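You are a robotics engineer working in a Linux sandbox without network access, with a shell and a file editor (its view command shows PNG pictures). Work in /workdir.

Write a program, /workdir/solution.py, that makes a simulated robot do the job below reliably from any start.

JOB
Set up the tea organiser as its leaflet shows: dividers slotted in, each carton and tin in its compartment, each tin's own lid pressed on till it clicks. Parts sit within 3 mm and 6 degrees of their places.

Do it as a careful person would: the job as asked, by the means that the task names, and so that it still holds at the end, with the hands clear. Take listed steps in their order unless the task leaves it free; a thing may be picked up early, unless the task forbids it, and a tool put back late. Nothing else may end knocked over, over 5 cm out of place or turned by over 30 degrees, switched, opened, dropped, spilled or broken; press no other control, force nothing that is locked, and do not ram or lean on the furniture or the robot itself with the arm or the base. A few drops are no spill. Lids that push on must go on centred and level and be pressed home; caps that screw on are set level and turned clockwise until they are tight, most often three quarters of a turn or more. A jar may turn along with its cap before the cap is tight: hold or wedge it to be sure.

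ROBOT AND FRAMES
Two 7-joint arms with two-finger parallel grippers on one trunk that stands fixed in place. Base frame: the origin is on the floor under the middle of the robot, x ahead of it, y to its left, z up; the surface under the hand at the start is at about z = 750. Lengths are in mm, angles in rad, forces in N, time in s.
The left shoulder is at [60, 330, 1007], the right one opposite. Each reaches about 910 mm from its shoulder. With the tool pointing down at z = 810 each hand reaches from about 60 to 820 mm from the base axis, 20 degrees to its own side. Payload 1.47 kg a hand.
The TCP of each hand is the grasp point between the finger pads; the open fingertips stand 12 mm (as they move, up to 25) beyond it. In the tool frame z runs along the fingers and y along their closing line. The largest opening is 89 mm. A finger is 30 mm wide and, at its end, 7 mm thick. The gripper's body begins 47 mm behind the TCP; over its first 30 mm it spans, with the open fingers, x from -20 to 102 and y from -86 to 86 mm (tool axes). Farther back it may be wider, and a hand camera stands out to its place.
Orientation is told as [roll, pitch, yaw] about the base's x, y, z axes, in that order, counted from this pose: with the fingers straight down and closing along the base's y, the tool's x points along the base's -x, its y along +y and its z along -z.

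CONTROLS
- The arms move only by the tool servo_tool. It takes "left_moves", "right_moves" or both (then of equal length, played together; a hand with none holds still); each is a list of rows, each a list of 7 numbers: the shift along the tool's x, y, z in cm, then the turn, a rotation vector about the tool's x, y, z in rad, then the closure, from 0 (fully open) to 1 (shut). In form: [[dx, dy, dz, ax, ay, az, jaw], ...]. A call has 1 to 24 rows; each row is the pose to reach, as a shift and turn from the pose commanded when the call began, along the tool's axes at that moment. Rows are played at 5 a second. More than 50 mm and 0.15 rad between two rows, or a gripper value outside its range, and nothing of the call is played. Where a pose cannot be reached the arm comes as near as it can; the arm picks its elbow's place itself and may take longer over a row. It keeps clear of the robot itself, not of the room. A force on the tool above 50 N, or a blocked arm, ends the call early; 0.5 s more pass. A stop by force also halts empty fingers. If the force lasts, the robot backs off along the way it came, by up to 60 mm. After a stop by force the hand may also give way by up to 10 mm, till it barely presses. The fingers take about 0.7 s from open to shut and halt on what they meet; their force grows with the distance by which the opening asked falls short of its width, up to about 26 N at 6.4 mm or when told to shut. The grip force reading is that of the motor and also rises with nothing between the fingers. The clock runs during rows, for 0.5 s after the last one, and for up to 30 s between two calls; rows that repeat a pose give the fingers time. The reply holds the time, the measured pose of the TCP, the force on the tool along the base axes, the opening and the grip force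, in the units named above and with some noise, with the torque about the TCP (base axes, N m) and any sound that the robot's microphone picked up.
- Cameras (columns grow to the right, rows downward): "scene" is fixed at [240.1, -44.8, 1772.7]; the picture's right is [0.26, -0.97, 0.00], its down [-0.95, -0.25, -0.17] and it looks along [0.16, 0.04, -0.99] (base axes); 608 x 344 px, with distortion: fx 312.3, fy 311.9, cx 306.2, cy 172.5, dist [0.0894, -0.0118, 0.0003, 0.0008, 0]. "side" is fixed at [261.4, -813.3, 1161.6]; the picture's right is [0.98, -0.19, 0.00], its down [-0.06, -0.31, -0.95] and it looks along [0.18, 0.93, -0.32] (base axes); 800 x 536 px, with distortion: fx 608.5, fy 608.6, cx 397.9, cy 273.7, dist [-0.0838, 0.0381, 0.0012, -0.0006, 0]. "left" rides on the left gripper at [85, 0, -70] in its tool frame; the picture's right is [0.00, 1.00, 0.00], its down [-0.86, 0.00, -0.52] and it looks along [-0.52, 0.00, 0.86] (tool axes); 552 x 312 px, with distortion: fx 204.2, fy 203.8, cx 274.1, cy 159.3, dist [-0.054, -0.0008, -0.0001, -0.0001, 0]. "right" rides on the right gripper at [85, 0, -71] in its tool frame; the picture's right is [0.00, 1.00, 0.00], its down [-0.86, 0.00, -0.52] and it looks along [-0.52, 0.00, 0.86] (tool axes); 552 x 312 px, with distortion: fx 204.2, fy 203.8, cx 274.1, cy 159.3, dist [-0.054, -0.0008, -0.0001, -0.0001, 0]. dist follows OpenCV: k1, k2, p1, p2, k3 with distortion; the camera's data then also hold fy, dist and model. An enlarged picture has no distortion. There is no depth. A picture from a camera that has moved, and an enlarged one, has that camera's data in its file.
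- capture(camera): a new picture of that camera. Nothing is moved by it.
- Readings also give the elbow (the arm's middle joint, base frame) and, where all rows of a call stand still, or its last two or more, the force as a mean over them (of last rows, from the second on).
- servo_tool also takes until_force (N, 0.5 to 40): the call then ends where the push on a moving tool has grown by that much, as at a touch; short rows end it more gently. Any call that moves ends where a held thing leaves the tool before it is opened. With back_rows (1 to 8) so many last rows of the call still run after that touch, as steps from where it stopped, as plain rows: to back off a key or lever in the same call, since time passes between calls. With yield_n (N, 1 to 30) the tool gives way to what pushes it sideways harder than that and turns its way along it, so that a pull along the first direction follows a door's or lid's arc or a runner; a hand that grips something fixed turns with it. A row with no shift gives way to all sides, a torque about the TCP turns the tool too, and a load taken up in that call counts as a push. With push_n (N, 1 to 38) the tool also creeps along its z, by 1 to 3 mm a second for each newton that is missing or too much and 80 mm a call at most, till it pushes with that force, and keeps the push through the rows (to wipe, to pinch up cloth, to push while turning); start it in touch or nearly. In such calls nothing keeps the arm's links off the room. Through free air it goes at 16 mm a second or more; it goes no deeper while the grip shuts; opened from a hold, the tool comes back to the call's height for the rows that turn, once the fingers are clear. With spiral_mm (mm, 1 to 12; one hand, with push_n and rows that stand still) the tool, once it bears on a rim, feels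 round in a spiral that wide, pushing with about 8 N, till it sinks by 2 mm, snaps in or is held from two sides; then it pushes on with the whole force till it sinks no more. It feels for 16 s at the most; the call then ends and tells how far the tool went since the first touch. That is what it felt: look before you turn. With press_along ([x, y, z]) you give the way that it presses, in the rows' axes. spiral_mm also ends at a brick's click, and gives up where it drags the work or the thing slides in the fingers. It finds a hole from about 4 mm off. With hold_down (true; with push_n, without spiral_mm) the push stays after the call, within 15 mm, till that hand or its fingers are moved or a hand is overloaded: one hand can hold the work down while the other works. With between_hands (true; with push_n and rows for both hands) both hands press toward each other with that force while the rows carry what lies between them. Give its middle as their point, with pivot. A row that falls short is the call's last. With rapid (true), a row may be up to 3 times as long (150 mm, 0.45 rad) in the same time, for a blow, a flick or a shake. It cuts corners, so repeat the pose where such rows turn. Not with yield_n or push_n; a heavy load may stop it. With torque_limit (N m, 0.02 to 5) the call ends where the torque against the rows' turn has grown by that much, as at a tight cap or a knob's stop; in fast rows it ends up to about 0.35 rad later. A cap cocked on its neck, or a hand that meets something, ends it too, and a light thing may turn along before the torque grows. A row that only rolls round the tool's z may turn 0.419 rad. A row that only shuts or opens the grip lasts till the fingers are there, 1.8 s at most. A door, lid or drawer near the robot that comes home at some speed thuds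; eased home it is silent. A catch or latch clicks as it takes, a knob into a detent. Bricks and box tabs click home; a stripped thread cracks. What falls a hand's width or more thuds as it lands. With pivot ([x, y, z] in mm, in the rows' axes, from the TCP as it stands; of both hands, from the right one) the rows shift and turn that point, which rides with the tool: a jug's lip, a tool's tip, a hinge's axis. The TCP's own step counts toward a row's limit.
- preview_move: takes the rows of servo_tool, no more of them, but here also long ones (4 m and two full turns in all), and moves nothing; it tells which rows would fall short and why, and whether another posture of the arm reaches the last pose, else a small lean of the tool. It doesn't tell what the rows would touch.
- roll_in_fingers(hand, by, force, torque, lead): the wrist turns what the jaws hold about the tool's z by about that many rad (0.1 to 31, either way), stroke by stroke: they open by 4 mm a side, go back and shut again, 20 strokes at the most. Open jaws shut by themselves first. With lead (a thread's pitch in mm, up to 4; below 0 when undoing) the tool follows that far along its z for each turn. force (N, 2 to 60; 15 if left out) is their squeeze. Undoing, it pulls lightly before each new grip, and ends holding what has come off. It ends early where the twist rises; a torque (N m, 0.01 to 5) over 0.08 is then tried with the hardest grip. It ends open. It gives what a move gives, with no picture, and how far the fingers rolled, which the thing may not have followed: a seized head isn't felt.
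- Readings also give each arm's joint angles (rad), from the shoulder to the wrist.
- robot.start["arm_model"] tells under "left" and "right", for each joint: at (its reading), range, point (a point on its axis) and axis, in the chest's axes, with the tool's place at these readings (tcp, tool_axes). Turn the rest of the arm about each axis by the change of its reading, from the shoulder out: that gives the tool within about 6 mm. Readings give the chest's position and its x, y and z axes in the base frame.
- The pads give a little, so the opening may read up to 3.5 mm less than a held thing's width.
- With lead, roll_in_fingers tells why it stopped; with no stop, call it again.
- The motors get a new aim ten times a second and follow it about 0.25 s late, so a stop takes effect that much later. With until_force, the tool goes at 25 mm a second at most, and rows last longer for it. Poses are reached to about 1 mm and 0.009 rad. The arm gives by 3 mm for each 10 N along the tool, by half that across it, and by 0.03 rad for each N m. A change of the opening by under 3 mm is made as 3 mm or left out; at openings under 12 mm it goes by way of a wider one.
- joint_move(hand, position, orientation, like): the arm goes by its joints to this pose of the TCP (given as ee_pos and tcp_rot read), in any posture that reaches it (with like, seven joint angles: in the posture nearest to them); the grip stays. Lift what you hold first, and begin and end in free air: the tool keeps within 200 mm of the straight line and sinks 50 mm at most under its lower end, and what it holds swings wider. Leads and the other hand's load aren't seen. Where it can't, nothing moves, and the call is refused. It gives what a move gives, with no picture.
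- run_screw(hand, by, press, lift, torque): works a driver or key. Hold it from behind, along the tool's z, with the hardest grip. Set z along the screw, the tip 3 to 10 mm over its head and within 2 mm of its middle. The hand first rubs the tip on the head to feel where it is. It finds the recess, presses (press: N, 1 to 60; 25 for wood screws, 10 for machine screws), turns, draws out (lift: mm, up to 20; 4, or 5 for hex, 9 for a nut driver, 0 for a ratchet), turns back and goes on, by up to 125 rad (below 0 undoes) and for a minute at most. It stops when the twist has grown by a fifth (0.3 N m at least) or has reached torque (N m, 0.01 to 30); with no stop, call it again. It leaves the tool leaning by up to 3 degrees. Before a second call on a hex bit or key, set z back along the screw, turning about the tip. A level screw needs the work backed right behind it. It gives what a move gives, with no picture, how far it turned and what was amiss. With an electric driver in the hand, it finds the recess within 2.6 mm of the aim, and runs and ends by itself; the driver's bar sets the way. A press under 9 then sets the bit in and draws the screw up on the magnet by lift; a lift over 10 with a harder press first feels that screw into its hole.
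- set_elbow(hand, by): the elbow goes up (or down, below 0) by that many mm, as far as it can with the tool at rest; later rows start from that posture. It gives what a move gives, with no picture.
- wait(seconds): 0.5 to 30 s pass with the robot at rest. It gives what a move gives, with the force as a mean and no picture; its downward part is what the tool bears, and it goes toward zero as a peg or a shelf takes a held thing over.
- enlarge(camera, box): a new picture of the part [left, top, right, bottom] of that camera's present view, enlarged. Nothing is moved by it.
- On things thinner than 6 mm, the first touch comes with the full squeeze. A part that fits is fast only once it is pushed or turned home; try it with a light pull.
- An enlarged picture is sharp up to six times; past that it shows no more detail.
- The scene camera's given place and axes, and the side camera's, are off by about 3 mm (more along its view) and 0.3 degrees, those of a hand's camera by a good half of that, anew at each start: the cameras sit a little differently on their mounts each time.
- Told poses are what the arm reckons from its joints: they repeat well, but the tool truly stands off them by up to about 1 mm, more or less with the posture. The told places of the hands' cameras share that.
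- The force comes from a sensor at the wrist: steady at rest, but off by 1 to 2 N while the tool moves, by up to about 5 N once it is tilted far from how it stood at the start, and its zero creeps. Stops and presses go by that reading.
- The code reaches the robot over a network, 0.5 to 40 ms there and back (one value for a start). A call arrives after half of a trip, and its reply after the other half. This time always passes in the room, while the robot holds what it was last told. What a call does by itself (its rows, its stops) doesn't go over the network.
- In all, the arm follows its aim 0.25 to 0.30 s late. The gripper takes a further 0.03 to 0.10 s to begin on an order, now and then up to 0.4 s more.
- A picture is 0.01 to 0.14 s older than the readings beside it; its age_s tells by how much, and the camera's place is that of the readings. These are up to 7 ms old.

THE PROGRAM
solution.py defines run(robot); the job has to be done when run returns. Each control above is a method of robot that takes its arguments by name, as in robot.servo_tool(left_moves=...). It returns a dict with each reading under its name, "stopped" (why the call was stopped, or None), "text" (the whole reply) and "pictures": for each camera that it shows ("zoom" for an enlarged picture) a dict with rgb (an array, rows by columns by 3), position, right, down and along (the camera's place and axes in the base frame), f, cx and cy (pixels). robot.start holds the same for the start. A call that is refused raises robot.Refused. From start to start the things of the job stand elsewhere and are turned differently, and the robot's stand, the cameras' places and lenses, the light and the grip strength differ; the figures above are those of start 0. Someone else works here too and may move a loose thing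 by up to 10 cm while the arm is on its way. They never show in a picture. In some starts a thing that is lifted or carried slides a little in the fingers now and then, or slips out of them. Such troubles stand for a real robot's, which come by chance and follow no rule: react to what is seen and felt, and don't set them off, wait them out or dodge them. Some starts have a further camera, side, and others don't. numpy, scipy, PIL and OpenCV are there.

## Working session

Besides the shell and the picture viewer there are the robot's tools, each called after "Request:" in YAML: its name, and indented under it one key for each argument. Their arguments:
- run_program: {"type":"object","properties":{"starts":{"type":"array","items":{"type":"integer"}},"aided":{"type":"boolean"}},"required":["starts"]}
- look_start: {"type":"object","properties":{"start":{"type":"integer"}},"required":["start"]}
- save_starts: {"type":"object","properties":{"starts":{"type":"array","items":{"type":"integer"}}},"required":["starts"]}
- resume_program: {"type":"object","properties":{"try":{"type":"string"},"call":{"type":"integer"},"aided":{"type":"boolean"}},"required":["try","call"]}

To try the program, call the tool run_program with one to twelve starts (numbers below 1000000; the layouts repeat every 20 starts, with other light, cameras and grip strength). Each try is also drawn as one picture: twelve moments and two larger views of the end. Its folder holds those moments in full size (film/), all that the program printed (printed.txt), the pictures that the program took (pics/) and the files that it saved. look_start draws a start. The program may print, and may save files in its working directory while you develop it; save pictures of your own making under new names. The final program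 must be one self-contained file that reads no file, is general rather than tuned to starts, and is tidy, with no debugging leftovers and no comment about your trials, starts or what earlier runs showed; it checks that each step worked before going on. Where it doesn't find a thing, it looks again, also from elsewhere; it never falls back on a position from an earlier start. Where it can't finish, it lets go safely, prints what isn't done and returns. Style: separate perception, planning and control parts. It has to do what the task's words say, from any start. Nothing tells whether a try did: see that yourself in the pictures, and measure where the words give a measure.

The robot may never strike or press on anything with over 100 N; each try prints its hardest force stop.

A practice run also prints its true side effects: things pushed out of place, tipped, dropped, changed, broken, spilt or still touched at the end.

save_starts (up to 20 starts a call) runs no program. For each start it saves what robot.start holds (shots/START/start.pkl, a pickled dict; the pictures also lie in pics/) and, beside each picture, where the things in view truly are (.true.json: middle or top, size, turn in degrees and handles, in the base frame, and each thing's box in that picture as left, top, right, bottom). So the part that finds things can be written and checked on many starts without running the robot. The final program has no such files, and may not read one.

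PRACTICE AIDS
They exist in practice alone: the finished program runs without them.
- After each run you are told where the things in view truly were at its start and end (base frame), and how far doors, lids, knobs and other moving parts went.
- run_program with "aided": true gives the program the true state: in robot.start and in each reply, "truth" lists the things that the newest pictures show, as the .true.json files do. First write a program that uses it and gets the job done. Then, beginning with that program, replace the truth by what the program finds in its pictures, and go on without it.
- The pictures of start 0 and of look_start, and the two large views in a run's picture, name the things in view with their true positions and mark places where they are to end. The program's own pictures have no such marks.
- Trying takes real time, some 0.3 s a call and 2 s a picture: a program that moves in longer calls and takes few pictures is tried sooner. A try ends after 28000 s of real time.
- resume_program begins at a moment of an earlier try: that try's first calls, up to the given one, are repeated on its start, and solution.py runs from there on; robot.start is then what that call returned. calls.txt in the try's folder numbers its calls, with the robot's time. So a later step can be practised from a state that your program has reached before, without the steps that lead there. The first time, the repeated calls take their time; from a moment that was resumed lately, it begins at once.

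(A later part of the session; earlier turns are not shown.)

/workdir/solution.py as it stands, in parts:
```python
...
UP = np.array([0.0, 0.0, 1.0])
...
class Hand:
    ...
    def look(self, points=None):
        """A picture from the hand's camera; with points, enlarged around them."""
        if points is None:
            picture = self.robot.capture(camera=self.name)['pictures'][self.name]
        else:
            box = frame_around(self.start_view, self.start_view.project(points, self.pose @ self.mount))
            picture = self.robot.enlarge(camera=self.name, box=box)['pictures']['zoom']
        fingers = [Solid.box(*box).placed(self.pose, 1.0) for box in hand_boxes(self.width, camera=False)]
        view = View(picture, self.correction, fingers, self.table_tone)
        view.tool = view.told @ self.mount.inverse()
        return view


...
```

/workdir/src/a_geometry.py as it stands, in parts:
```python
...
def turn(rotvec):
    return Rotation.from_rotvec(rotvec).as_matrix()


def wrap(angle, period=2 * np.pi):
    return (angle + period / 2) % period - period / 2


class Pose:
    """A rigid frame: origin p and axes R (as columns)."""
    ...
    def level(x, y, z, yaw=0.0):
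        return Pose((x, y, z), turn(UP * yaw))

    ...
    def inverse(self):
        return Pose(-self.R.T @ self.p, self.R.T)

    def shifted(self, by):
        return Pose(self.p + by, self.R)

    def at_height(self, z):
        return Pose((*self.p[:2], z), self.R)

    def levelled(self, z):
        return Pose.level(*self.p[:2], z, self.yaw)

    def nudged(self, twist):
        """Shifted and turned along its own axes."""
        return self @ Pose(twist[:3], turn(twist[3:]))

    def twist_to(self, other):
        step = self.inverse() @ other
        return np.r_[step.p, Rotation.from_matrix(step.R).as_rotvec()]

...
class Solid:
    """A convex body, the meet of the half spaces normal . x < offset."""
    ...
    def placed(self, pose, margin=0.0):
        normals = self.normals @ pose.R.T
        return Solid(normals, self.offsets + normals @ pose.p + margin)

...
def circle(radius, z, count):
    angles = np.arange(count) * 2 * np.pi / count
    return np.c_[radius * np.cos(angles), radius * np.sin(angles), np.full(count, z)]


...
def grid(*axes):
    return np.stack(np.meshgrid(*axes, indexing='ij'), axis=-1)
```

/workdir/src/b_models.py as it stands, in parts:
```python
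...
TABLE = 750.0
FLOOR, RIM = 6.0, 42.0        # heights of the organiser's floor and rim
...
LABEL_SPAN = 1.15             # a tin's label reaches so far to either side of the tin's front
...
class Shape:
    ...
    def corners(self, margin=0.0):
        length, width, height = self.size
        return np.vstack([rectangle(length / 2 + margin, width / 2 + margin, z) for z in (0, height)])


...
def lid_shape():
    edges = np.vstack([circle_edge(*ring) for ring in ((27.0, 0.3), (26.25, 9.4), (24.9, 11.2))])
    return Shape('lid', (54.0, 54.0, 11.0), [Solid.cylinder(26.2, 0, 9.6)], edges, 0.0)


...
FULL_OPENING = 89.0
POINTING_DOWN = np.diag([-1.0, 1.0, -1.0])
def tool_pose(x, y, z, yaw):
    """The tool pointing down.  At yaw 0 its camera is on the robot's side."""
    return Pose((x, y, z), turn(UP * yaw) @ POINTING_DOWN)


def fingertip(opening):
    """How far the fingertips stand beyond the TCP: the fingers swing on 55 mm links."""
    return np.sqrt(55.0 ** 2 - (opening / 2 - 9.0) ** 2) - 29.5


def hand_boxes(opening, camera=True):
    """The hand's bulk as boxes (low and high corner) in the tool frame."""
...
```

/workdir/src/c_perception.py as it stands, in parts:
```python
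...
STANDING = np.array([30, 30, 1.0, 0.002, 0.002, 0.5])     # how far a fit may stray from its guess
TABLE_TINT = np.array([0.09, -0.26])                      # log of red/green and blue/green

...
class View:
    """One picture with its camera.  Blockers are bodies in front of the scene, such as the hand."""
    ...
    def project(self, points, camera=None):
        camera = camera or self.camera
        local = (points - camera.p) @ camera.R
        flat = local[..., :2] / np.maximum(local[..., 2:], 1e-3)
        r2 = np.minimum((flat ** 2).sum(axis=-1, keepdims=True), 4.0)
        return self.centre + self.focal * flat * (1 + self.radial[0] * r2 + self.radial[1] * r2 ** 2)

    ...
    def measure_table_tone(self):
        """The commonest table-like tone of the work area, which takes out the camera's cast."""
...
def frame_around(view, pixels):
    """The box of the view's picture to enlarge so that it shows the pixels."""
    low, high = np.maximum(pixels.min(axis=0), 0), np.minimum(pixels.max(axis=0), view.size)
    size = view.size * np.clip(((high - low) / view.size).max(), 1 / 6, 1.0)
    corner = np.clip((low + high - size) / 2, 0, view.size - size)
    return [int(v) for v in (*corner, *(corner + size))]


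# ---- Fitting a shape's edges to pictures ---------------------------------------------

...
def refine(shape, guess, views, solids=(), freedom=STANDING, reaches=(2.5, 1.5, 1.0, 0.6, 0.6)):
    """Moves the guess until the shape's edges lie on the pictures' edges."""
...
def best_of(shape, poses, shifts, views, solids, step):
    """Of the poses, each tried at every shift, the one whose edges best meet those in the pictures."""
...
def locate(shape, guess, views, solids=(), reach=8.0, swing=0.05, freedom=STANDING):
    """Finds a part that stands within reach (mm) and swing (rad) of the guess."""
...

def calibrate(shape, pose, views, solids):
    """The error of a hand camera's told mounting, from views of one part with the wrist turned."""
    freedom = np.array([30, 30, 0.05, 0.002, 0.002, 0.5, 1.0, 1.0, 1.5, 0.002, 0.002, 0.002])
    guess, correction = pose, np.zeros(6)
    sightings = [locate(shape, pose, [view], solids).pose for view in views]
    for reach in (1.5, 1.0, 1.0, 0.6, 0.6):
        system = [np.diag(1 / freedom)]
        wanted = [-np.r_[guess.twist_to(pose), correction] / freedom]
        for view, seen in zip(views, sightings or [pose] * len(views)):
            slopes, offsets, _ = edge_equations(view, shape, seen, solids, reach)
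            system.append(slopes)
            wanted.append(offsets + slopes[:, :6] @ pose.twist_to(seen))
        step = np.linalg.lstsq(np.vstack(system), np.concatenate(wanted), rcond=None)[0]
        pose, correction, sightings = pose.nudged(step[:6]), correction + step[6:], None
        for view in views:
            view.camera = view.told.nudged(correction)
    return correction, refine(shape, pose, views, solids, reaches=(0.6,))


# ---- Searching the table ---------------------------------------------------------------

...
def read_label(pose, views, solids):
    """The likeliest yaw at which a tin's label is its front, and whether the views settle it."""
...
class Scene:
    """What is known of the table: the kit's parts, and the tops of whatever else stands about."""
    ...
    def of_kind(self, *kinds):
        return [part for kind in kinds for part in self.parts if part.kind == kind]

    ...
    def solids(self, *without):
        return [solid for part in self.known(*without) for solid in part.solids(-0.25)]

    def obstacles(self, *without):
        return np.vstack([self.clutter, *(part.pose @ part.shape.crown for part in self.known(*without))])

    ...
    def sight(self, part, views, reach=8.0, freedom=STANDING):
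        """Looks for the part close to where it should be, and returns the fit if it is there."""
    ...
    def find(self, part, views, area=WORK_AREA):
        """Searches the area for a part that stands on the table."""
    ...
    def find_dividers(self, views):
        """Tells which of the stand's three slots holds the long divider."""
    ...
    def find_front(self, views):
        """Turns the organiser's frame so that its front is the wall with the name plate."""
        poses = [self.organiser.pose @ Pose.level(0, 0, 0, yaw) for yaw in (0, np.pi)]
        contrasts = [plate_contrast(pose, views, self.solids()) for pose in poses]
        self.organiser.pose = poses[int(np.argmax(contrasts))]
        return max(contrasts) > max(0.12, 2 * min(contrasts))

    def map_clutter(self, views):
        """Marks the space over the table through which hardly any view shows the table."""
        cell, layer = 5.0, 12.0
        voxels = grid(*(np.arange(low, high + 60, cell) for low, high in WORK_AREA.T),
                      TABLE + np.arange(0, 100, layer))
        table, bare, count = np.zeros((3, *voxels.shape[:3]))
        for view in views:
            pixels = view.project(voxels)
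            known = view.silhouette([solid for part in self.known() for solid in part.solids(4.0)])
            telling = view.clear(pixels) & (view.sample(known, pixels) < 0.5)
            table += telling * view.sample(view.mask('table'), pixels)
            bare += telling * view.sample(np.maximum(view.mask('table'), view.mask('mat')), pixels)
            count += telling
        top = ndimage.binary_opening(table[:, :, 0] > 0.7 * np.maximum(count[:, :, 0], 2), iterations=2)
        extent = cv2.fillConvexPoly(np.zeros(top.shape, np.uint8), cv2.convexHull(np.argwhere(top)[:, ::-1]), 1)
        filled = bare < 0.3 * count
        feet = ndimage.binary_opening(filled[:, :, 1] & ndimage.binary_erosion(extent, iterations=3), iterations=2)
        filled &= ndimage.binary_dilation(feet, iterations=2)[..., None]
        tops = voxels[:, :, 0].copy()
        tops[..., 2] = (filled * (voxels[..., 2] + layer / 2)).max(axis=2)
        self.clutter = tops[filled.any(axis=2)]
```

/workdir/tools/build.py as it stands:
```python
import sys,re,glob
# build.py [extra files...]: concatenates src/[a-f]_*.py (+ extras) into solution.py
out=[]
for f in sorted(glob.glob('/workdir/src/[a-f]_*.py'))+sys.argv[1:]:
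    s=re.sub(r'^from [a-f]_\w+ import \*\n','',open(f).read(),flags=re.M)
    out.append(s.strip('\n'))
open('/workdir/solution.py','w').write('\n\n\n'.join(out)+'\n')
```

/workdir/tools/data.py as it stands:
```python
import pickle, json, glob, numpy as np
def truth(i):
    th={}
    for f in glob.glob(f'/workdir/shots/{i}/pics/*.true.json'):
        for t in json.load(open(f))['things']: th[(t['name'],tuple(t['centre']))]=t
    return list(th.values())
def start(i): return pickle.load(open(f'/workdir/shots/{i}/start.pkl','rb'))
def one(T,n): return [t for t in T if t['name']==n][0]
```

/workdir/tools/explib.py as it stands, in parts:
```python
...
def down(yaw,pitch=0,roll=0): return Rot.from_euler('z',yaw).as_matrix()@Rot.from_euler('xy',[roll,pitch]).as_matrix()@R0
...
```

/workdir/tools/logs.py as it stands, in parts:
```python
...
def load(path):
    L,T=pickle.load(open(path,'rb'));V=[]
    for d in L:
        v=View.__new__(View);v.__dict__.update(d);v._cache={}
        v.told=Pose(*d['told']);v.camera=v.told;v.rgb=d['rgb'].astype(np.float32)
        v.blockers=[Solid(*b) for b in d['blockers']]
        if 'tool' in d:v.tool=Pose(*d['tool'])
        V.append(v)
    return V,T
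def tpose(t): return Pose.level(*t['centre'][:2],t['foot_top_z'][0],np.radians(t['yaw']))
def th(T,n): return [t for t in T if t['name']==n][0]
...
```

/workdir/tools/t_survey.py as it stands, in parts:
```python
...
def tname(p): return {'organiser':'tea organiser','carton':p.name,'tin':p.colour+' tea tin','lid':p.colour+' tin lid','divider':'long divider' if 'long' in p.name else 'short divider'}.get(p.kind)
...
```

```bash
cd /workdir && sed -i 's/TABLE + np.arange(0, 100, layer))/TABLE + np.arange(0, 80, layer))/; s/cell, layer = 5.0, 12.0/cell, layer = 5.0, 13.0/' src/c_perception.py && cat > src/d_planning.py <<'E'
from c_perception import *
# ======================================================================================
# Planning
# ======================================================================================

TRANSIT = TABLE + 133.0       # all that travels over the table stays above this height
GRIP_DEPTH = {'divider': 18.0, 'carton': 24.0, 'tin': 21.0, 'lid': 8.6}
APPROACH_GAP, RELEASE_GAP = 5.0, 3.0      # between each finger and the part


class Arm:
    """What an arm can reach with its elbow up and its tool pointing about down."""
    SPIN_LIMIT = 2.75

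    def __init__(self, side):
        self.side, self.shoulder = side, np.array([60.0, 330.0 * side, 1007.0])

    def bearing(self, point):
        return np.arctan2(*(point - self.shoulder)[1::-1])

    def spin(self, pose):
        """The angle of the last joint."""
        return wrap(self.side * (pose.yaw - self.bearing(pose.p)) - np.pi)

    def pose_at(self, point, spin):
        point = np.array(point, float)
        spin = np.clip(spin, -self.SPIN_LIMIT, self.SPIN_LIMIT)
        return tool_pose(*point, self.bearing(point) + self.side * (spin + np.pi))

    def nearest_pose(self, point, yaw):
        return self.pose_at(point, self.spin(tool_pose(*point, yaw)))

    def stretch(self, pose):
        """The distance from the shoulder to the wrist."""
        outward = turn(UP * self.bearing(pose.p))[:, 0]
        return np.linalg.norm(pose @ (0, 0, -269.0) - 76.0 * outward - self.shoulder)

    def reaches(self, pose, height):
        """Whether the tool can come down to the pose from the height."""
        return abs(self.spin(pose)) < self.SPIN_LIMIT and all(
            150 < self.stretch(end) < 632 for end in (pose, pose.at_height(height)))

    def posture(self, pose):
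        return [float(-self.side * self.bearing(pose.p)), 0.0, 0.0, 2.0, 0.0, 1.2, float(self.spin(pose))]

    def route(self, start, goal, height):
        """Up to the height, across while the wrist turns the way that it can, and down."""
        ends = [pose.at_height(max(height, pose.p[2])) for pose in (start, goal)]
        states = [np.r_[pose.p, self.spin(pose), tool_pose(*pose.p, pose.yaw).twist_to(pose)] for pose in ends]
        change = states[1] - states[0]
        count = int(max(np.linalg.norm(change[:3]) / 40, abs(change[3]) / 0.11)) + 1
        across = [self.pose_at(state[:3], state[3]).nudged(state[4:])
                  for state in np.linspace(*states, count + 1)[1:-1]]
        rising = [ends[0]] * 2 * bool(start.p[2] < height - 1)
        sinking = [ends[1]] * 2 * bool(goal.p[2] < height - 1)
        return [*rising, *across, *sinking, goal]


def clearance(tool, opening, obstacles):
    """The least distance between the hand and the obstacles as it comes straight down to the pose."""
    near = obstacles[(np.linalg.norm(obstacles[:, :2] - tool.p[:2], axis=1) < 135)
                     & (obstacles[:, 2] > tool.p[2] - 40)]
    if len(near) == 0:
        return 20.0
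    local, boxes = (tool.inverse() @ near)[:, None], hand_boxes(opening)
    gaps = np.maximum(boxes[:, 0] - local, local - boxes[:, 1])
    gaps[..., 2] = local[..., 2] - boxes[:, 1, 2]
    distances = np.linalg.norm(np.maximum(gaps, 0), axis=2) + np.minimum(gaps.max(axis=2), 0)
    return min(20.0, distances.min())


def grip_on(part, yaw, lean):
    """The tool's pose in the part's frame.  A divider is held with one end under the camera."""
    length, width, height = part.shape.size
    along = length / 2 - 87.5 if part.kind == 'divider' else 0.0
    depth = GRIP_DEPTH[part.kind] - 15.7 * abs(np.sin(lean)) * (part.kind == 'lid')
    tips = tool_pose(0, 0, height - depth, yaw).nudged([along, 0, 0, 0, lean, 0])
    return tips @ Pose((0, 0, -fingertip(width)))


@dataclass
class Plan:
    arm: Arm
    grip: Pose                # the tool in the part's frame
    seat: Pose                # the part in its home's frame
    room: tuple               # the hand's clearance where it takes the part and where it leaves it


def plan_move(scene, part, arms, any_way_round=False):
    """The arm and grip that take the part to its place with the most room; None if none reaches."""
    step = np.pi / 24
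    width = part.shape.size[1]
    count = round(2 * np.pi / (part.shape.symmetry or step))
    yaws = np.arange(count) * 2 * np.pi / count
    turns = [0] if part.kind == 'tin' and not any_way_round else range(count)
    around_pick = scene.obstacles(part)
    around_place = scene.obstacles(part, part.home)
    if part.kind == 'divider':
        around_place = around_place[:0]
    best_merit, best = -np.inf, None
    for lean in (0.0, 0.12, -0.12, 0.22, -0.22, 0.32, -0.32):
        grips = [grip_on(part, yaw, lean) for yaw in yaws]
        height = TRANSIT + grips[0].p[2]
        picks = [part.pose @ grip for grip in grips]
        drops = [part.home.pose @ part.place @ grip for grip in grips]
        pick_room = [clearance(pose, width + 2 * APPROACH_GAP, around_pick) for pose in picks]
        drop_room = [clearance(pose, width + 2 * RELEASE_GAP, around_place) for pose in drops]
        for arm in arms:
            drop_spins = {j: arm.spin(pose) for j, pose in enumerate(drops) if arm.reaches(pose, height)}
            for i in (i for i, pose in enumerate(picks) if arm.reaches(pose, height)):
                effort = 8 * abs(lean) + 0.003 * arm.stretch(picks[i])
                for k in (k for k in turns if (i + k) % count in drop_spins):
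                    j = (i + k) % count
                    room = pick_room[i], drop_room[j]
                    merit = (min(*room, 4.0) + 0.15 * min(room[0], 12.0) + 0.3 * min(room[1], 6.0)
                             - effort - 0.1 * abs(drop_spins[j] - arm.spin(picks[i])))
                    if merit > best_merit:
                        seat = part.place @ Pose.level(0, 0, 0, yaws[k])
                        best_merit, best = merit, Plan(arm, grips[i], seat, room)
        if best and min(best.room) > 1.5:
            break
    return best
E
cat > tools/t_plan.py <<'E'
import sys,time;sys.path.insert(0,'/workdir/tools')
from logs import *
from d_planning import *
from t_survey import tname
import data
arms=[Arm(-1),Arm(1)]
for i in range(20):
    T=data.truth(i);S=Scene();t0=time.time()
    sh=sorted([t for t in T if t['name']=='short divider'],key=lambda t:-t['centre'][0])
    for p in S.parts:
        if p.kind=='stand': p.pose=tpose(sh[0]).at_height(750)
        elif 'short' in p.name: p.pose=tpose(sh[p.name[0]=='r'])
        else: p.pose=tpose(th(T,tname(p)))
    S.clutter=np.vstack([np.array([*t['centre'][:2],0])+circle(t['size'][0]/2,t['foot_top_z'][1],48) for t in T if 'cup' in t['name']]+[grid([S.organiser.pose.p[0]+225],np.arange(-150,250,5.),[834]).reshape(-1,3)])
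    out=[]
    for p in S.parts[2:]:
        pl=plan_move(S,p,arms)
        if pl is None: out.append(p.name+' NONE');p.pose=p.home.pose@p.place;continue
        out.append('%s%d/%d%s'%('RL'[pl.arm.side>0],*np.floor(pl.room),'' if pl.grip.tilt<0.01 else '(%.2f)'%pl.grip.tilt))
        p.pose=p.home.pose@pl.seat
    print(i,' '.join(out),round(time.time()-t0,1))
E
python3 tools/t_plan.py
```

```text
0 R6/20 R6/20 R6/20 L20/9 L20/20 L20/20 R12/10 R20/3(0.12) R20/2 R11/3 L13/1 R17/1 2.3
1 L6/20 R6/20 R6/20 L13/9 L20/20 L20/20(0.12) R20/7 R20/3(0.12) R20/2 R20/3 R16/3(0.12) L12/2(0.12) 3.1
2 R6/20 L6/20 L6/20 L20/9 L12/20 L20/20 R20/7 R20/3(0.12) R20/2 R20/3 R14/3(0.12) L8/2 2.2
3 R6/20 L6/20 R6/20 L20/9 L20/20 L20/20 R20/7 R20/3(0.12) R20/2 R15/3 R20/1 L12/1 2.1
4 R6/20 R6/20 R6/20 L20/9 L20/20 L20/20 R17/10 R20/3(0.12) R20/2 R20/3 L12/1 L15/2 2.0
5 R6/20 R6/20 R6/20 L20/9 L20/20 L20/20 R20/7 R20/3(0.12) R20/2 R20/3 R14/1 L15/2 2.1
6 R6/20 L6/20 R6/20 L20/9 L20/20 R20/20 R20/10 R20/3(0.12) R20/2 R20/3 L13/1 L12/2 2.6
7 L6/20 L6/20 L6/20 L20/9 L10/16(0.12) L20/20 R20/10 R20/3(0.12) R20/2 R15/3(0.12) L12/1 R9/2(0.12) 3.1
8 L6/20 L6/20 L6/20 R20/9 L20/20 L20/20 R20/10 R11/-1 R20/2 R20/3 L15/1 L17/1 3.2
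9 R6/20 R6/20 R6/20 L19/9 L20/20 L20/20 R20/10 R20/3(0.12) R20/2 R20/3 L13/1 R20/2 2.3
10 L6/20 L6/20 L6/20 L20/9 L20/20 L20/20 R19/10 R20/3(0.12) R20/2 R15/3 L13/1 L5/2 2.7
11 L6/20 L6/20 L6/20 L20/9 L20/20 L20/20 R20/10 R20/3(0.12) R20/2 R20/3 L13/4(0.22) L15/1 3.7
12 R6/20 R6/20 R6/20 L20/9 L20/20 L20/20 R20/10 R20/3(0.12) R20/2(0.12) R20/3 R14/1 L11/1 3.2
13 L6/20 L6/20 L6/20 L20/9 L20/20 L20/20 R20/10 R15/3(0.12) R20/2 R20/3 R18/1 R14/2 2.7
14 L6/20 L6/20 L6/20 L20/9 L20/20 L20/20 R20/10 R20/3(0.12) R20/2 L7/3 R15/1 L16/2 2.6
15 L6/20 L6/20 L6/20 L20/9 L20/20 L20/20 R20/7 R20/3(0.12) R20/2 R19/3 R12/1 L10/1 2.0
16 R6/20 R6/20 R6/20 L9/9 L20/20 L20/20 R20/7 R20/3(0.12) R20/2 R8/3 R20/1 L17/1 3.0
17 R6/20 R6/20 R6/20 L20/9 L20/20 L20/20 R20/10 R20/3(0.12) R20/2 R20/3 R12/1 R5/1 3.2
18 R6/20 R6/20 R6/20 L20/9 L20/20 L20/20 R20/7 R20/3(0.12) R20/2 R20/3 R13/1 R11/2 2.8
19 R6/20 R6/20 R6/20 R16/9 L20/20 R20/20 R19/10 R20/3(0.12) R20/2 R20/3 R7/3(0.12) R12/1 3.7
```

```bash
cd /workdir && sed -i "s/'tin': 21.0, 'lid': 8.6/'tin': 16.5, 'lid': 8.6/; s/RELEASE_GAP = 5.0, 3.0 /RELEASE_GAP = 5.0, 2.3 /; s/min(best.room) > 1.5/min(best.room) > 0.5/" src/d_planning.py && sed -i "s/Shape('lid', (54.0, 54.0, 11.0)/Shape('lid', (53.0, 53.0, 11.0)/" src/b_models.py && python3 tools/t_plan.py | sed -n '1,3p;9p;12p' && cat > src/e_control.py <<'E'
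from d_planning import *
# ======================================================================================
# Control
# ======================================================================================

ROW_SHIFT, ROW_TURN, MAX_ROWS = 42.0, 0.14, 24
RUN_UP = np.array([0, 0, -6.0, 0.02, 0.02, 0.02])     # the arm ignores small steps, so it backs off first


class Setback(Exception):
    """A step did not work and has to be begun again."""


class Hand:
    """One arm with its gripper and camera."""

    def __init__(self, robot, name):
        self.robot, self.name = robot, name
        self.arm = Arm(1 if name == 'left' else -1)
        self.read(robot.start)
        self.aim = self.pose                       # the commanded pose, which the rows count from
        self.opening = FULL_OPENING
        self.load = None                           # the held part's pose in the tool frame
        self.parked = False
        self.heard = ''
        self.correction = np.zeros(6)
        self.table_tone = None
        self.start_view = View(robot.start['pictures'][name])
        self.mount = self.pose.inverse() @ self.start_view.told

    def read(self, reply):
        def value(key):
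            return np.array(reply[f'{self.name}_{key}'], float)

        self.reply = reply
        self.pose = Pose(value('ee_pos'), Rotation.from_euler('xyz', value('tcp_rot')).as_matrix()
                         @ POINTING_DOWN)
        self.width = float(value('grip_width'))
        self.force, self.moment = value('contact_force'), value('moment')

    def follow(self, poses, step=ROW_SHIFT, **options):
        """Goes through the poses in straight lines.  Returns why it was stopped, or None."""
        waypoints, last = [], self.aim
        for pose in poses:
            twist = last.twist_to(pose)
            count = int(max(np.linalg.norm(twist[:3]) / step, np.linalg.norm(twist[3:]) / ROW_TURN)) + 1
            waypoints += [last.nudged(twist * k / count) for k in range(1, count + 1)]
            last = pose
        closure = float(np.clip(1 - self.opening / FULL_OPENING, 0, 1))
        self.parked = False
        while waypoints:
            batch, waypoints = waypoints[:MAX_ROWS], waypoints[MAX_ROWS:]
            rows = [[*map(float, self.aim.twist_to(pose) * [0.1, 0.1, 0.1, 1, 1, 1]), closure]
                    for pose in batch]
            self.read(self.robot.servo_tool(**{f'{self.name}_moves': rows}, **options))
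            self.heard += self.reply['text']
            if self.reply['stopped']:
                self.aim = self.pose
                return self.reply['stopped']
            self.aim = batch[-1]
        return None

    def move(self, *poses):
        """A move through free air."""
        stopped = self.follow([*poses, poses[-1]])
        if stopped:
            raise Setback(f'the {self.name} arm was stopped: {stopped}')

    def travel(self, goal, hanging=26.0):
        """Goes to the pose over everything on the table; hanging is how far below the TCP the load ends."""
        self.move(*self.arm.route(self.aim, goal, TRANSIT + hanging))
        self.aim = self.pose

    def settle(self, goal, tolerance=0.4):
        """Comes exactly to a pose close by."""
        for _ in range(3):
            error = self.pose.twist_to(goal)
            if max(np.linalg.norm(error[:3]), 100 * np.linalg.norm(error[3:])) < tolerance:
                break
            self.move(goal.nudged(RUN_UP), goal)
            self.aim = self.pose

    def lower(self, height, speed=25.0, force=4.0):
        """Goes straight down to the height, or till it touches.  Returns whether it touched."""
        return bool(self.follow([self.aim.at_height(height)], step=speed / 5 if speed < 25 else ROW_SHIFT,
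                                until_force=force))

    def rise(self, height):
        self.move(self.aim.at_height(height))

    def set_opening(self, opening):
        self.opening = float(np.clip(opening, 0, FULL_OPENING))
        self.follow([self.aim] * 2)

    def swing_to(self, pose):
        """Goes to the pose by the joints, ending with the elbow up."""
        angles = Rotation.from_matrix(pose.R @ POINTING_DOWN).as_euler('xyz')
        self.read(self.robot.joint_move(hand=self.name, position=pose.p.tolist(),
                                        orientation=angles.tolist(), like=self.arm.posture(pose)))
        self.aim = self.pose

    def park(self):
        if not self.parked:
            self.travel(self.arm.pose_at(self.arm.rest, self.arm.spin(self.aim)))
        self.parked = True

    def look(self, points=None):
        """A picture from the hand's camera; with points, enlarged around them."""
        if points is None:
            self.read(self.robot.capture(camera=self.name))
        else:
            box = frame_around(self.start_view, self.start_view.project(points, self.pose @ self.mount))
            self.read(self.robot.enlarge(camera=self.name, box=box))
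        picture = self.reply['pictures'][self.name if points is None else 'zoom']
        fingers = [Solid.box(*box).placed(self.pose, 1.0) for box in hand_boxes(self.width, camera=False)]
        return View(picture, self.correction, fingers, self.table_tone)
E
python3 - <<'E'
s=open('/workdir/src/d_planning.py').read()
s=s.replace('''np.array([60.0, 330.0 * side, 1007.0])
''','''np.array([60.0, 330.0 * side, 1007.0])
        self.rest = np.array([340.0, 470.0 * side, 1060.0])
''')
open('/workdir/src/d_planning.py','w').write(s)
s=open('/workdir/src/c_perception.py').read()
s=s.replace('''def calibrate(shape''','''def locate_held(shape, guess, tool, views):
    """Finds a part in the fingers, where it may have slid along the pads or swung between them."""
    span = np.arange(-9, 9.1, 1.5)
    shifts = grid(span, [0.0], span).reshape(-1, 3) @ tool.R.T
    poses = [tool.nudged([0, 0, 0, 0, angle, 0]) @ (tool.inverse() @ guess) for angle in np.arange(-4, 5) * 0.03]
    start = best_of(shape, poses, shifts, views, (), 1.5)
    fits = [refine(shape, pose, views, freedom=HELD) for pose in (guess, start)]
    return fits[int(fits[1].support > fits[0].support + 0.08)]


def calibrate(shape''')
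s=s.replace('''TABLE_TINT =''','''HELD = np.array([3, 3, 3, 0.02, 0.02, 0.02])
TABLE_TINT =''',1)
open('/workdir/src/c_perception.py','w').write(s)
E
cat > src/f_job.py <<'E'
from e_control import *
# ======================================================================================
# The job
# ======================================================================================

ATTEMPTS = 6
HOVER = {'divider': RIM - FLOOR + 3.0, 'carton': RIM - FLOOR + 10.0, 'tin': RIM - FLOOR + 10.0, 'lid': 30.0}


def around(part, margin):
    return part.pose @ part.shape.corners(margin)


class Job:
    def __init__(self, robot):
        self.robot, self.scene = robot, Scene()
        self.hands = [Hand(robot, 'right'), Hand(robot, 'left')]

    def hand_for(self, arm):
        """The hand of that arm, once the other one is out of its way."""
        hand, other = self.hands if self.hands[0].arm is arm else self.hands[::-1]
        other.park()
        return hand

    def plan(self, part):
        plan = plan_move(self.scene, part, [hand.arm for hand in self.hands])
        if plan is None:
            raise Setback('it is out of reach')
        return plan

    # ---- Looking ------------------------------------------------------------------------

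    def clear_arms(self):
        for hand in self.hands:
            hand.swing_to(hand.arm.pose_at(hand.arm.rest, -2.4))
            hand.parked = True

    def overview(self):
        """Views of the whole table: from the scene camera, and from two places for each hand."""
        for hand in self.hands:
            hand.park()
        whole = View(self.robot.start['pictures']['scene'])
        box = frame_around(whole, whole.project(grid((210, 760), (-360, 330), [TABLE + 30]).reshape(-1, 3)))
        views = {None: [View(self.robot.enlarge(camera='scene', box=box)['pictures']['zoom'])]}
        for hand in self.hands:
            side, views[hand] = hand.arm.side, []
            self.hand_for(hand.arm)
            for pose in (tool_pose(470, 270 * side, 1060, -side * np.pi / 2), tool_pose(275, 110 * side, 1060, 0)):
                hand.travel(pose)
                views[hand].append(hand.look())
        for hand, taken in views.items():
            for view in taken:
                view.table_tone = view.measure_table_tone()
            if hand:
                hand.table_tone = taken[-1].table_tone
        return views

    def calibrate(self, hand):
        """Looks at the organiser from its four sides, which corrects the camera's mounting."""
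        organiser = self.scene.organiser
        self.hand_for(hand.arm)
        yaws = organiser.pose.yaw + np.arange(4) * np.pi / 2
        poses = [hand.arm.nearest_pose(tool_pose(*organiser.pose.p[:2], TABLE + 175, yaw) @ (40, 0, 0), yaw)
                 for yaw in yaws]
        views = []
        for pose in sorted(poses, key=hand.arm.spin, reverse=hand.arm.spin(hand.aim) > 0):
            hand.travel(pose)
            views.append(hand.look(around(organiser, 4)))
        correction, fit = calibrate(organiser.shape, organiser.pose, views, ())
        if fit.support < 0.8:
            raise Setback('the organiser is not where it was seen')
        hand.correction, organiser.pose = correction, fit.pose.levelled(TABLE)
        return views

    def survey(self):
        scene = self.scene
        taken = self.overview()
        views = sum(taken.values(), [])
        if not scene.find(scene.organiser, views):
            raise Setback('the organiser was not found')
        close_views = []
        for hand in self.hands[::-1]:
            close_views += self.calibrate(hand)
            for view in taken[hand]:
                view.camera = view.told.nudged(hand.correction)
        align(taken[None][0], scene.organiser)
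        for part in scene.of_kind('stand', 'lid', 'carton', 'tin'):
            if not scene.find(part, views):
                raise Setback(f'the {part.name} was not found')
        scene.find_dividers(views)
        if not scene.find_front(views + close_views):
            raise Setback('the name plate was not found')
        scene.map_clutter(views)

    def look_for(self, hand, part):
        """Finds a part that has been moved: from above its last place, else from all around."""
        while part.holder:
            part = part.holder
        spin = hand.arm.spin(hand.aim)
        views = []
        for turned in (spin, spin - 2.0 * np.sign(spin or 1)):
            hand.travel(hand.arm.lookout(part.pose.p, turned))
            views.append(hand.look())
        if self.scene.find(part, views, part.pose.p[:2] + [[-130], [130]]):
            return
        if not self.scene.find(part, views + sum(self.overview().values(), [])):
            raise Setback(f'the {part.name} was not found')

    def watch(self, hand, part):
        """Takes a close look at a part.  Returns whether it stood about where it was expected."""
        expected = part.pose
        if not self.scene.sight(part, [hand.look(around(part, 10))]):
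            self.look_for(hand, part)
            return False
        return np.linalg.norm((expected.inverse() @ part.pose) @ part.shape.corners() - part.shape.corners(),
                              axis=1).max() < 6

    def read_tin(self, hand, tin):
        """Looks at the tin's wall from one side after another till an end of its label shows."""
        views = []
        for _ in range(5):
            views.append(hand.look(around(tin, 6)))
            if not self.scene.sight(tin, views[-1:]):
                return False
            yaw, settled = read_label(tin.pose, views, self.scene.solids(tin))
            tin.pose = Pose.level(*tin.pose.p, yaw)
            if settled:
                return True
            point = tin.pose.p[:2]
            seen = [view.camera.p[:2] - point for view in views]
            sides = [hand.arm.nearest_pose((*point, hand.aim.p[2]), yaw + np.pi / 2 + end * LABEL_SPAN)
                     for end in (-1, 1)]
            hand.travel(min(sides, key=lambda pose: max(pose.R[:2, 0] @ ray for ray in seen)))
        return False

    # ---- Taking and placing -------------------------------------------------------------

    def approach(self, part):
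        """Brings a hand over the part, and follows the part if it has been moved."""
        label_read = part.kind != 'tin'
        for _ in range(ATTEMPTS):
            plan = self.plan(part)
            hand = self.hand_for(plan.arm)
            hand.opening = FULL_OPENING
            hand.travel((part.pose @ plan.grip).at_height(TRANSIT + 26))
            if not self.watch(hand, part):
                label_read = part.kind != 'tin'
            elif not label_read:
                label_read = self.read_tin(hand, part)
            else:
                hand.opening = part.shape.size[1] + 2 * APPROACH_GAP
                hand.set_opening(hand.opening)
                hand.lower((part.pose @ plan.grip).p[2] + GRIP_DEPTH[part.kind] + 10)
                if self.watch(hand, part):
                    return hand, plan
                label_read = part.kind != 'tin'
        raise Setback('it does not show where it is expected')

    def take(self, part):
        hand, plan = self.approach(part)
        goal = part.pose @ plan.grip
        hand.settle(goal.at_height(hand.aim.p[2]), 0.6)
        if hand.lower(goal.p[2]):
            raise Setback('the fingers met something on the way down')
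        hand.load = hand.pose.inverse() @ part.pose
        hand.set_opening(0)
        if not -4.0 < hand.width - part.shape.size[1] < 2.5:
            raise Setback('the fingers did not close on it')
        part.holder, part.pose = None, None
        return hand, plan

    def aim_at_seat(self, hand, part, plan, gap):
        """Measures the held part and its home together.  Returns the tool pose with the part over its seat."""
        home = part.home
        part.pose = hand.pose @ hand.load
        views = [hand.look(np.vstack([around(home, 4), around(part, 4)]))]
        if part.kind == 'divider':
            views.append(hand.look(hand.pose @ grid((60, 92), (-12, 12), (5, 45)).reshape(-1, 3)))
        fit = locate_held(part.shape, part.pose, hand.pose, views)
        if fit.support > 0.5:
            hand.load = hand.pose.inverse() @ fit.pose
        for view in views:
            view.blockers += [solid.placed(hand.pose @ hand.load, 0.7) for solid in part.shape.solids]
        part.pose = None
        if not self.scene.sight(home, views):
            raise Setback(f'the {home.name} is not where it was seen')
        seat = (home.pose @ plan.seat).shifted(UP * gap)
        error = np.abs((seat.inverse() @ hand.pose @ hand.load) @ part.shape.corners() - part.shape.corners())
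        return seat @ hand.load.inverse(), error[:4, :2].max()

    def put(self, hand, part, plan):
        hanging = (part.home.pose @ plan.seat @ hand.load.inverse()).p[2] - (part.home.pose @ plan.seat).p[2]
        hand.travel((part.home.pose @ plan.seat @ hand.load.inverse()).at_height(TRANSIT + hanging), hanging)
        gap = HOVER[part.kind]
        goal, error = self.aim_at_seat(hand, part, plan, gap)
        hand.settle(goal.at_height(hand.aim.p[2]), 1.0)
        if hand.lower(goal.p[2]):
            raise Setback('it met something on the way down')
        tolerance = 0.2 if part.kind == 'divider' else 0.5
        for _ in range(5):
            goal, error = self.aim_at_seat(hand, part, plan, gap)
            if error < tolerance:
                break
            hand.settle(goal, tolerance)
        seated = goal.p[2] - gap
        if part.kind == 'divider':
            hand.lower(seated - 2, 7) 
        elif part.kind == 'lid':
            hand.lower(seated + 12) or hand.lower(seated - 2, 5, 15)
        else:
            hand.lower(seated + 4) or hand.lower(seated - 2, 5, 3)
        if hand.pose.p[2] > seated + 2.5 and part.kind != 'lid':
            raise Setback('it does not go in')
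        part.pose, part.holder = part.home.pose @ plan.seat, part.home
        hand.set_opening(max(part.shape.size[1] + 2 * RELEASE_GAP, 14))
        hand.load = None
        if part.kind == 'lid':
            self.press(hand, part)
        hand.rise(TRANSIT + 26)
        self.scene.sight(part, [hand.look(around(part, 8))])

    def press(self, hand, lid):
        top = lid.pose.p[2] + lid.shape.size[2] + fingertip(0)
        hand.rise(top + 15)
        hand.set_opening(0)
        hand.settle(tool_pose(*lid.pose.p[:2], top + 15, hand.aim.yaw), 1.0)
        hand.lower(top - 12, 5, 30)

    def run(self):
        self.clear_arms()
        self.survey()
        for step in self.scene.steps:
            for part in step:
                hand, plan = self.take(part)
                self.put(hand, part, plan)
        for hand in self.hands:
            hand.park()


def run(robot):
    Job(robot).run()
E
python3 - <<'E'
s=open('/workdir/src/d_planning.py').read()
s=s.replace('''    def stretch(self''','''    def lookout(self, point, spin):
        """A pose high over the point, or as near to that as the arm reaches."""
        offset = point[:2] - self.shoulder[:2]
        distance = np.linalg.norm(offset)
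        return self.pose_at((*(self.shoulder[:2] + offset * np.clip(distance, 260, 630) / distance), TABLE + 250), spin)

    def stretch(self''')
open('/workdir/src/d_planning.py','w').write(s)
s=open('/workdir/src/c_perception.py').read()
s=s.replace('''# ---- Searching the table''','''def align(view, part):
    """Shifts a fixed camera's told place so that its picture shows the part where it is."""
    fit = locate(part.shape, part.pose, [view], reach=12.0, freedom=STANDING * (1, 1, 0.01, 1, 1, 1))
    view.camera = view.camera.shifted(part.pose.p - fit.pose.p)


# ---- Searching the table''')
open('/workdir/src/c_perception.py','w').write(s)
E
cat > tools/x_debug.py <<'E'
import pickle, traceback, sys, time as _time
np.set_printoptions(precision=2,suppress=True,linewidth=200)
LOG=[];TRACE=[];CTX={'n':0}
def tr(*a): TRACE.append('%d t%.0f '%(CTX['n'],CTX.get('clock',0))+' '.join(str(x) for x in a))
def ps(p): return None if p is None else '(%.1f %.1f %.1f|%.2f t%.2f)'%(*p.p,np.degrees(p.yaw),np.degrees(p.tilt))
def fmt(x):
    if isinstance(x,Pose): return ps(x)
    if isinstance(x,Part): return x.name+str(ps(x.pose))
    if isinstance(x,Fit): return 'fit%s s%.2f n%d'%(ps(x.pose),x.support,x.count)
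    if isinstance(x,Plan): return 'plan %s room %.1f/%.1f grip%s'%('RL'[x.arm.side>0],*x.room,ps(x.grip))
    if isinstance(x,Hand): return x.name
    if isinstance(x,(float,np.floating)): return '%.2f'%x
    if isinstance(x,tuple): return ' '.join(fmt(y) for y in x)
    if isinstance(x,(bool,np.bool_,str,int,type(None),np.ndarray)): return str(x)
    return ''
def spy(owner,name):
    f=owner[name] if isinstance(owner,dict) else getattr(owner,name)
    def g(*a,**k):
        try: r=f(*a,**k)
        except Setback as e: tr(name,*[fmt(x) for x in a if isinstance(x,(Part,Hand))],'SETBACK',e);raise
        tr(name,*[fmt(x) for x in a if isinstance(x,(Part,Hand))],'->',fmt(r));return r
    if isinstance(owner,dict): owner[name]=g
    else: setattr(owner,name,g)
class Proxy:
    def __init__(s,r): s.r=r;s.start=r.start;s.Refused=r.Refused
    def __getattr__(s,n):
        def g(**k):
            r=getattr(s.r,n)(**k);CTX['n']+=1;CTX['clock']=r.get('clock',0);CTX['truth']=r.get('truth',CTX.get('truth'))
            if n in('servo_tool','joint_move'):
                h=k.get('hand') or ('left' if 'left_moves' in k else 'right');t=r['text'];i=t.lower().find('sound')
                tr('  ',n[0],h[0],len(k.get(h+'_moves',[])),{a:b for a,b in k.items() if a[-5:]!='moves' and n[0]=='s'} or '',r[h+'_ee_pos'],r[h+'_tcp_rot'],'w',r[h+'_grip_width'],'F',r[h+'_contact_force'],r[h+'_moment'],'el',int(r[h+'_elbow'][2]),(r['stopped'] or '')[:110],t[i:i+90].split('\n')[0] if i>=0 else '')
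                CTX.setdefault('texts',{})[CTX['n']]=t
            return r
        return g
_View=View.__init__
def _vi(s,*a,**k): _View(s,*a,**k);s.call=CTX['n'];s.hand=None;s.tag='';LOG.append(s)
View.__init__=_vi
_look=Hand.look
def _lk(s,*a,**k):
    v=_look(s,*a,**k);v.hand=s.name;v.tool=s.pose;v.tag=sys._getframe(1).f_code.co_name;v.truth=CTX.get('truth');v.load=s.load and (s.load.p,s.load.R);return v
Hand.look=_lk
def dump():
    out=[]
    for v in LOG:
        d=dict(v.__dict__);d.update(rgb=v.rgb.astype(np.uint8),told=(v.told.p,v.told.R),camera=(v.camera.p,v.camera.R),_cache={},blockers=[(b.normals,b.offsets) for b in v.blockers])
        if 'tool' in d:d['tool']=(v.tool.p,v.tool.R)
        out.append(d)
    pickle.dump((out,CTX.get('truth0')),open('log.pkl','wb'));pickle.dump(CTX.get('texts'),open('texts.pkl','wb'))
    open('trace.txt','w').write('\n'.join(TRACE)+'\n')
for n in ('sight','find','find_front'): spy(Scene,n)
for n in [k for k in vars(Job) if k[0]!='_' and k not in('hand_for','overview')]: spy(Job,n)
for n in ('locate_held','calibrate','read_label'): spy(globals(),n)
_run=run
def run(robot):
    CTX['truth0']=robot.start.get('truth');t=_time.time()
    try: _run(Proxy(robot))
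    except Exception: print(traceback.format_exc()[-700:])
    finally: dump();print('calls',CTX['n'],'setbacks',sum('SETBACK' in x for x in TRACE),'real %.0f'%(_time.time()-t))
E
sed -i "s/v.told=Pose(\*d\['told'\]);v.camera=v.told;/v.told=Pose(*d['told']);v.camera=Pose(*d['camera']) if 'camera' in d else v.told;/" tools/logs.py
python3 tools/build.py tools/x_debug.py && python3 -c "import solution"
```

```text
0 R6/20 R6/20 R6/20 L20/8 L20/20 L20/20 R12/14 R20/1 R20/3 R11/4 L13/2 R17/2 1.8
1 L6/20 R6/20 R6/20 L13/8 L20/20 L20/20(0.12) R20/6 R20/1 R20/3 R20/4 R16/4(0.12) L14/3(0.12) 3.9
2 R6/20 L6/20 L6/20 L20/8 L12/20 L20/20 R20/6 R20/1 R20/3 R20/4 R14/4(0.12) L8/2 2.0
8 L6/20 L6/20 L6/20 R20/8 L20/20 L20/20 R20/6 R12/0 R20/3 R20/4 L15/2 L17/2 1.9
11 L6/20 L6/20 L6/20 L20/8 L20/20 L20/20 R20/6 R20/1 R20/3 R20/4 L13/5(0.22) L13/2 2.8
```

Request:
run_program:
  starts: [0]
  aided: true

```text
start 0: the program ran to its end; ended at 14 s after 6 calls; force stops 0; side effects: none; picture: runs/008_start0/film.png
truly, at the start (base frame, mm): tea organiser middle [472.0, -23.0, 771.0], turned -98.0 degrees; long divider middle [348.0, -39.0, 772.0], turned -89.0 degrees; short divider middle [278.0, -40.0, 772.0], turned -89.0 degrees; short divider middle [313.0, -39.0, 772.0], turned -89.0 degrees; red tea tin middle [396.0, -194.0, 783.0], turned -86.0 degrees; green tea tin middle [315.0, -190.0, 783.0], turned -168.0 degrees; blue tea tin middle [541.0, -197.0, 783.0], turned -113.0 degrees; sugar carton middle [502.0, 164.0, 794.0], turned -9.0 degrees; stirrer carton middle [625.0, 188.0, 806.0], turned 51.0 degrees; sweetener carton middle [382.0, 199.0, 784.0], turned 140.0 degrees; red tin lid middle [647.0, 96.0, 755.0], turned 58.0 degrees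; green tin lid middle [636.0, -85.0, 755.0], turned -6.0 degrees; blue tin lid middle [650.0, -4.0, 755.0], turned 99.0 degrees; large paper cup middle [343.0, 340.0, 796.0], turned -43.0 degrees; medium paper cup middle [503.0, 315.0, 789.0], turned -70.0 degrees; small paper cup middle [610.0, 290.0, 780.0], turned 98.0 degrees
truly, at the end (base frame, mm): tea organiser middle [472.0, -23.0, 771.0], turned -98.0 degrees; long divider middle [348.0, -39.0, 772.0], turned -89.0 degrees; short divider middle [278.0, -40.0, 772.0], turned -89.0 degrees; short divider middle [313.0, -39.0, 772.0], turned -89.0 degrees; red tea tin middle [396.0, -194.0, 783.0], turned -86.0 degrees; green tea tin middle [315.0, -190.0, 783.0], turned -168.0 degrees; blue tea tin middle [541.0, -197.0, 783.0], turned -113.0 degrees; sugar carton middle [502.0, 164.0, 794.0], turned -9.0 degrees; stirrer carton middle [625.0, 188.0, 806.0], turned 51.0 degrees; sweetener carton middle [382.0, 199.0, 784.0], turned 140.0 degrees; red tin lid middle [647.0, 96.0, 755.0], turned 58.0 degrees; green tin lid middle [636.0, -85.0, 755.0], turned -6.0 degrees; blue tin lid middle [650.0, -4.0, 755.0], turned 99.0 degrees; small paper cup middle [338.0, 460.0, 780.0], turned -43.0 degrees; large paper cup middle [343.0, 340.0, 796.0], turned -43.0 degrees; medium paper cup middle [463.0, 410.0, 789.0], turned -43.0 degrees
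 ~~~~~~~~~^^
  File "solution.py", line 1320, in _lk
    v=_look(s,*a,**k);v.hand=s.name;v.tool=s.pose;v.tag=sys._getframe(1).f_code.co_name;v.truth=CTX.get('truth');v.load=s.load and (s.load.p,s.load.R);return v
  File "solution.py", line 1030, in look
    self.read(self.robot.capture(camera=self.name))
    ~~~~~~~~~^^^^^^^^^^^^^^^^^^^^^^^^^^^^^^^^^^^^^^
  File "solution.py", line 956, in read
    self.pose = Pose(value('ee_pos'), Rotation.from_euler('xyz', value('tcp_rot')).as_matrix()
                     ~~~~~^^^^^^^^^^
  File "solution.py", line 953, in value
    return np.array(reply[f'{self.name}_{key}'], float)
                    ~~~~~^^^^^^^^^^^^^^^^^^^^^^
KeyError: 'right_ee_pos'

calls 6 setbacks 0 real 5
```

```bash
cd /workdir && python3 - <<'E'
s=open('src/e_control.py').read()
s=s.replace('''            self.read(self.robot.capture(camera=self.name))
''','''            picture = self.robot.capture(camera=self.name)['pictures'][self.name]
''').replace('''            self.read(self.robot.enlarge(camera=self.name, box=box))
        picture = self.reply['pictures'][self.name if points is None else 'zoom']
''','''            picture = self.robot.enlarge(camera=self.name, box=box)['pictures']['zoom']
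''')
open('src/e_control.py','w').write(s)
E
python3 tools/build.py tools/x_debug.py
```

```text
(no output)
```

Request:
run_program:
  starts: [0]
  aided: true

```text
start 0: the program ran to its end; ended at 135 s after 72 calls; force stops 0; side effects: tea long is still touched; picture: runs/009_start0/film.png
truly, at the start (base frame, mm): tea organiser middle [472.0, -23.0, 771.0], turned -98.0 degrees; long divider middle [348.0, -39.0, 772.0], turned -89.0 degrees; short divider middle [278.0, -40.0, 772.0], turned -89.0 degrees; short divider middle [313.0, -39.0, 772.0], turned -89.0 degrees; red tea tin middle [396.0, -194.0, 783.0], turned -86.0 degrees; green tea tin middle [315.0, -190.0, 783.0], turned -168.0 degrees; blue tea tin middle [541.0, -197.0, 783.0], turned -113.0 degrees; sugar carton middle [502.0, 164.0, 794.0], turned -9.0 degrees; stirrer carton middle [625.0, 188.0, 806.0], turned 51.0 degrees; sweetener carton middle [382.0, 199.0, 784.0], turned 140.0 degrees; red tin lid middle [647.0, 96.0, 755.0], turned 58.0 degrees; green tin lid middle [636.0, -85.0, 755.0], turned -6.0 degrees; blue tin lid middle [650.0, -4.0, 755.0], turned 99.0 degrees; large paper cup middle [343.0, 340.0, 796.0], turned -43.0 degrees; medium paper cup middle [503.0, 315.0, 789.0], turned -70.0 degrees; small paper cup middle [610.0, 290.0, 780.0], turned 98.0 degrees
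truly, at the end (base frame, mm): tea organiser middle [473.0, -19.0, 771.0], turned -98.0 degrees; long divider middle [474.0, -21.0, 801.0], turned -98.0 degrees; short divider middle [277.0, -40.0, 772.0], turned -89.0 degrees; short divider middle [312.0, -39.0, 772.0], turned -89.0 degrees; red tea tin middle [396.0, -194.0, 783.0], turned -86.0 degrees; green tea tin middle [315.0, -190.0, 783.0], turned -168.0 degrees; blue tea tin middle [541.0, -197.0, 783.0], turned -113.0 degrees; sugar carton middle [502.0, 164.0, 794.0], turned -9.0 degrees; stirrer carton middle [625.0, 188.0, 806.0], turned 51.0 degrees; sweetener carton middle [382.0, 199.0, 784.0], turned 140.0 degrees; red tin lid middle [647.0, 96.0, 755.0], turned 58.0 degrees; green tin lid middle [636.0, -85.0, 755.0], turned -6.0 degrees; blue tin lid middle [650.0, -4.0, 755.0], turned 99.0 degrees; divider stand middle [312.0, -39.0, 757.0], turned -89.0 degrees; small paper cup middle [338.0, 460.0, 780.0], turned -43.0 degrees; large paper cup middle [343.0, 340.0, 796.0], turned -43.0 degrees
Traceback (most recent call last):
  File "solution.py", line 1335, in run
    try: _run(Proxy(robot))
         ~~~~^^^^^^^^^^^^^^
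  File "solution.py", line 1277, in run
    Job(robot).run()
    ~~~~~~~~~~~~~~^^
  File "solution.py", line 1298, in g
    try: r=f(*a,**k)
           ~^^^^^^^^
  File "solution.py", line 1271, in run
    self.put(hand, part, plan)
    ~~~~~~~~^^^^^^^^^^^^^^^^^^
  File "solution.py", line 1298, in g
    try: r=f(*a,**k)
           ~^^^^^^^^
  File "solution.py", line 1249, in put
    raise Setback('it does not go in')
<run_path>.Setback: it does not go in

calls 72 setbacks 2 real 72
```

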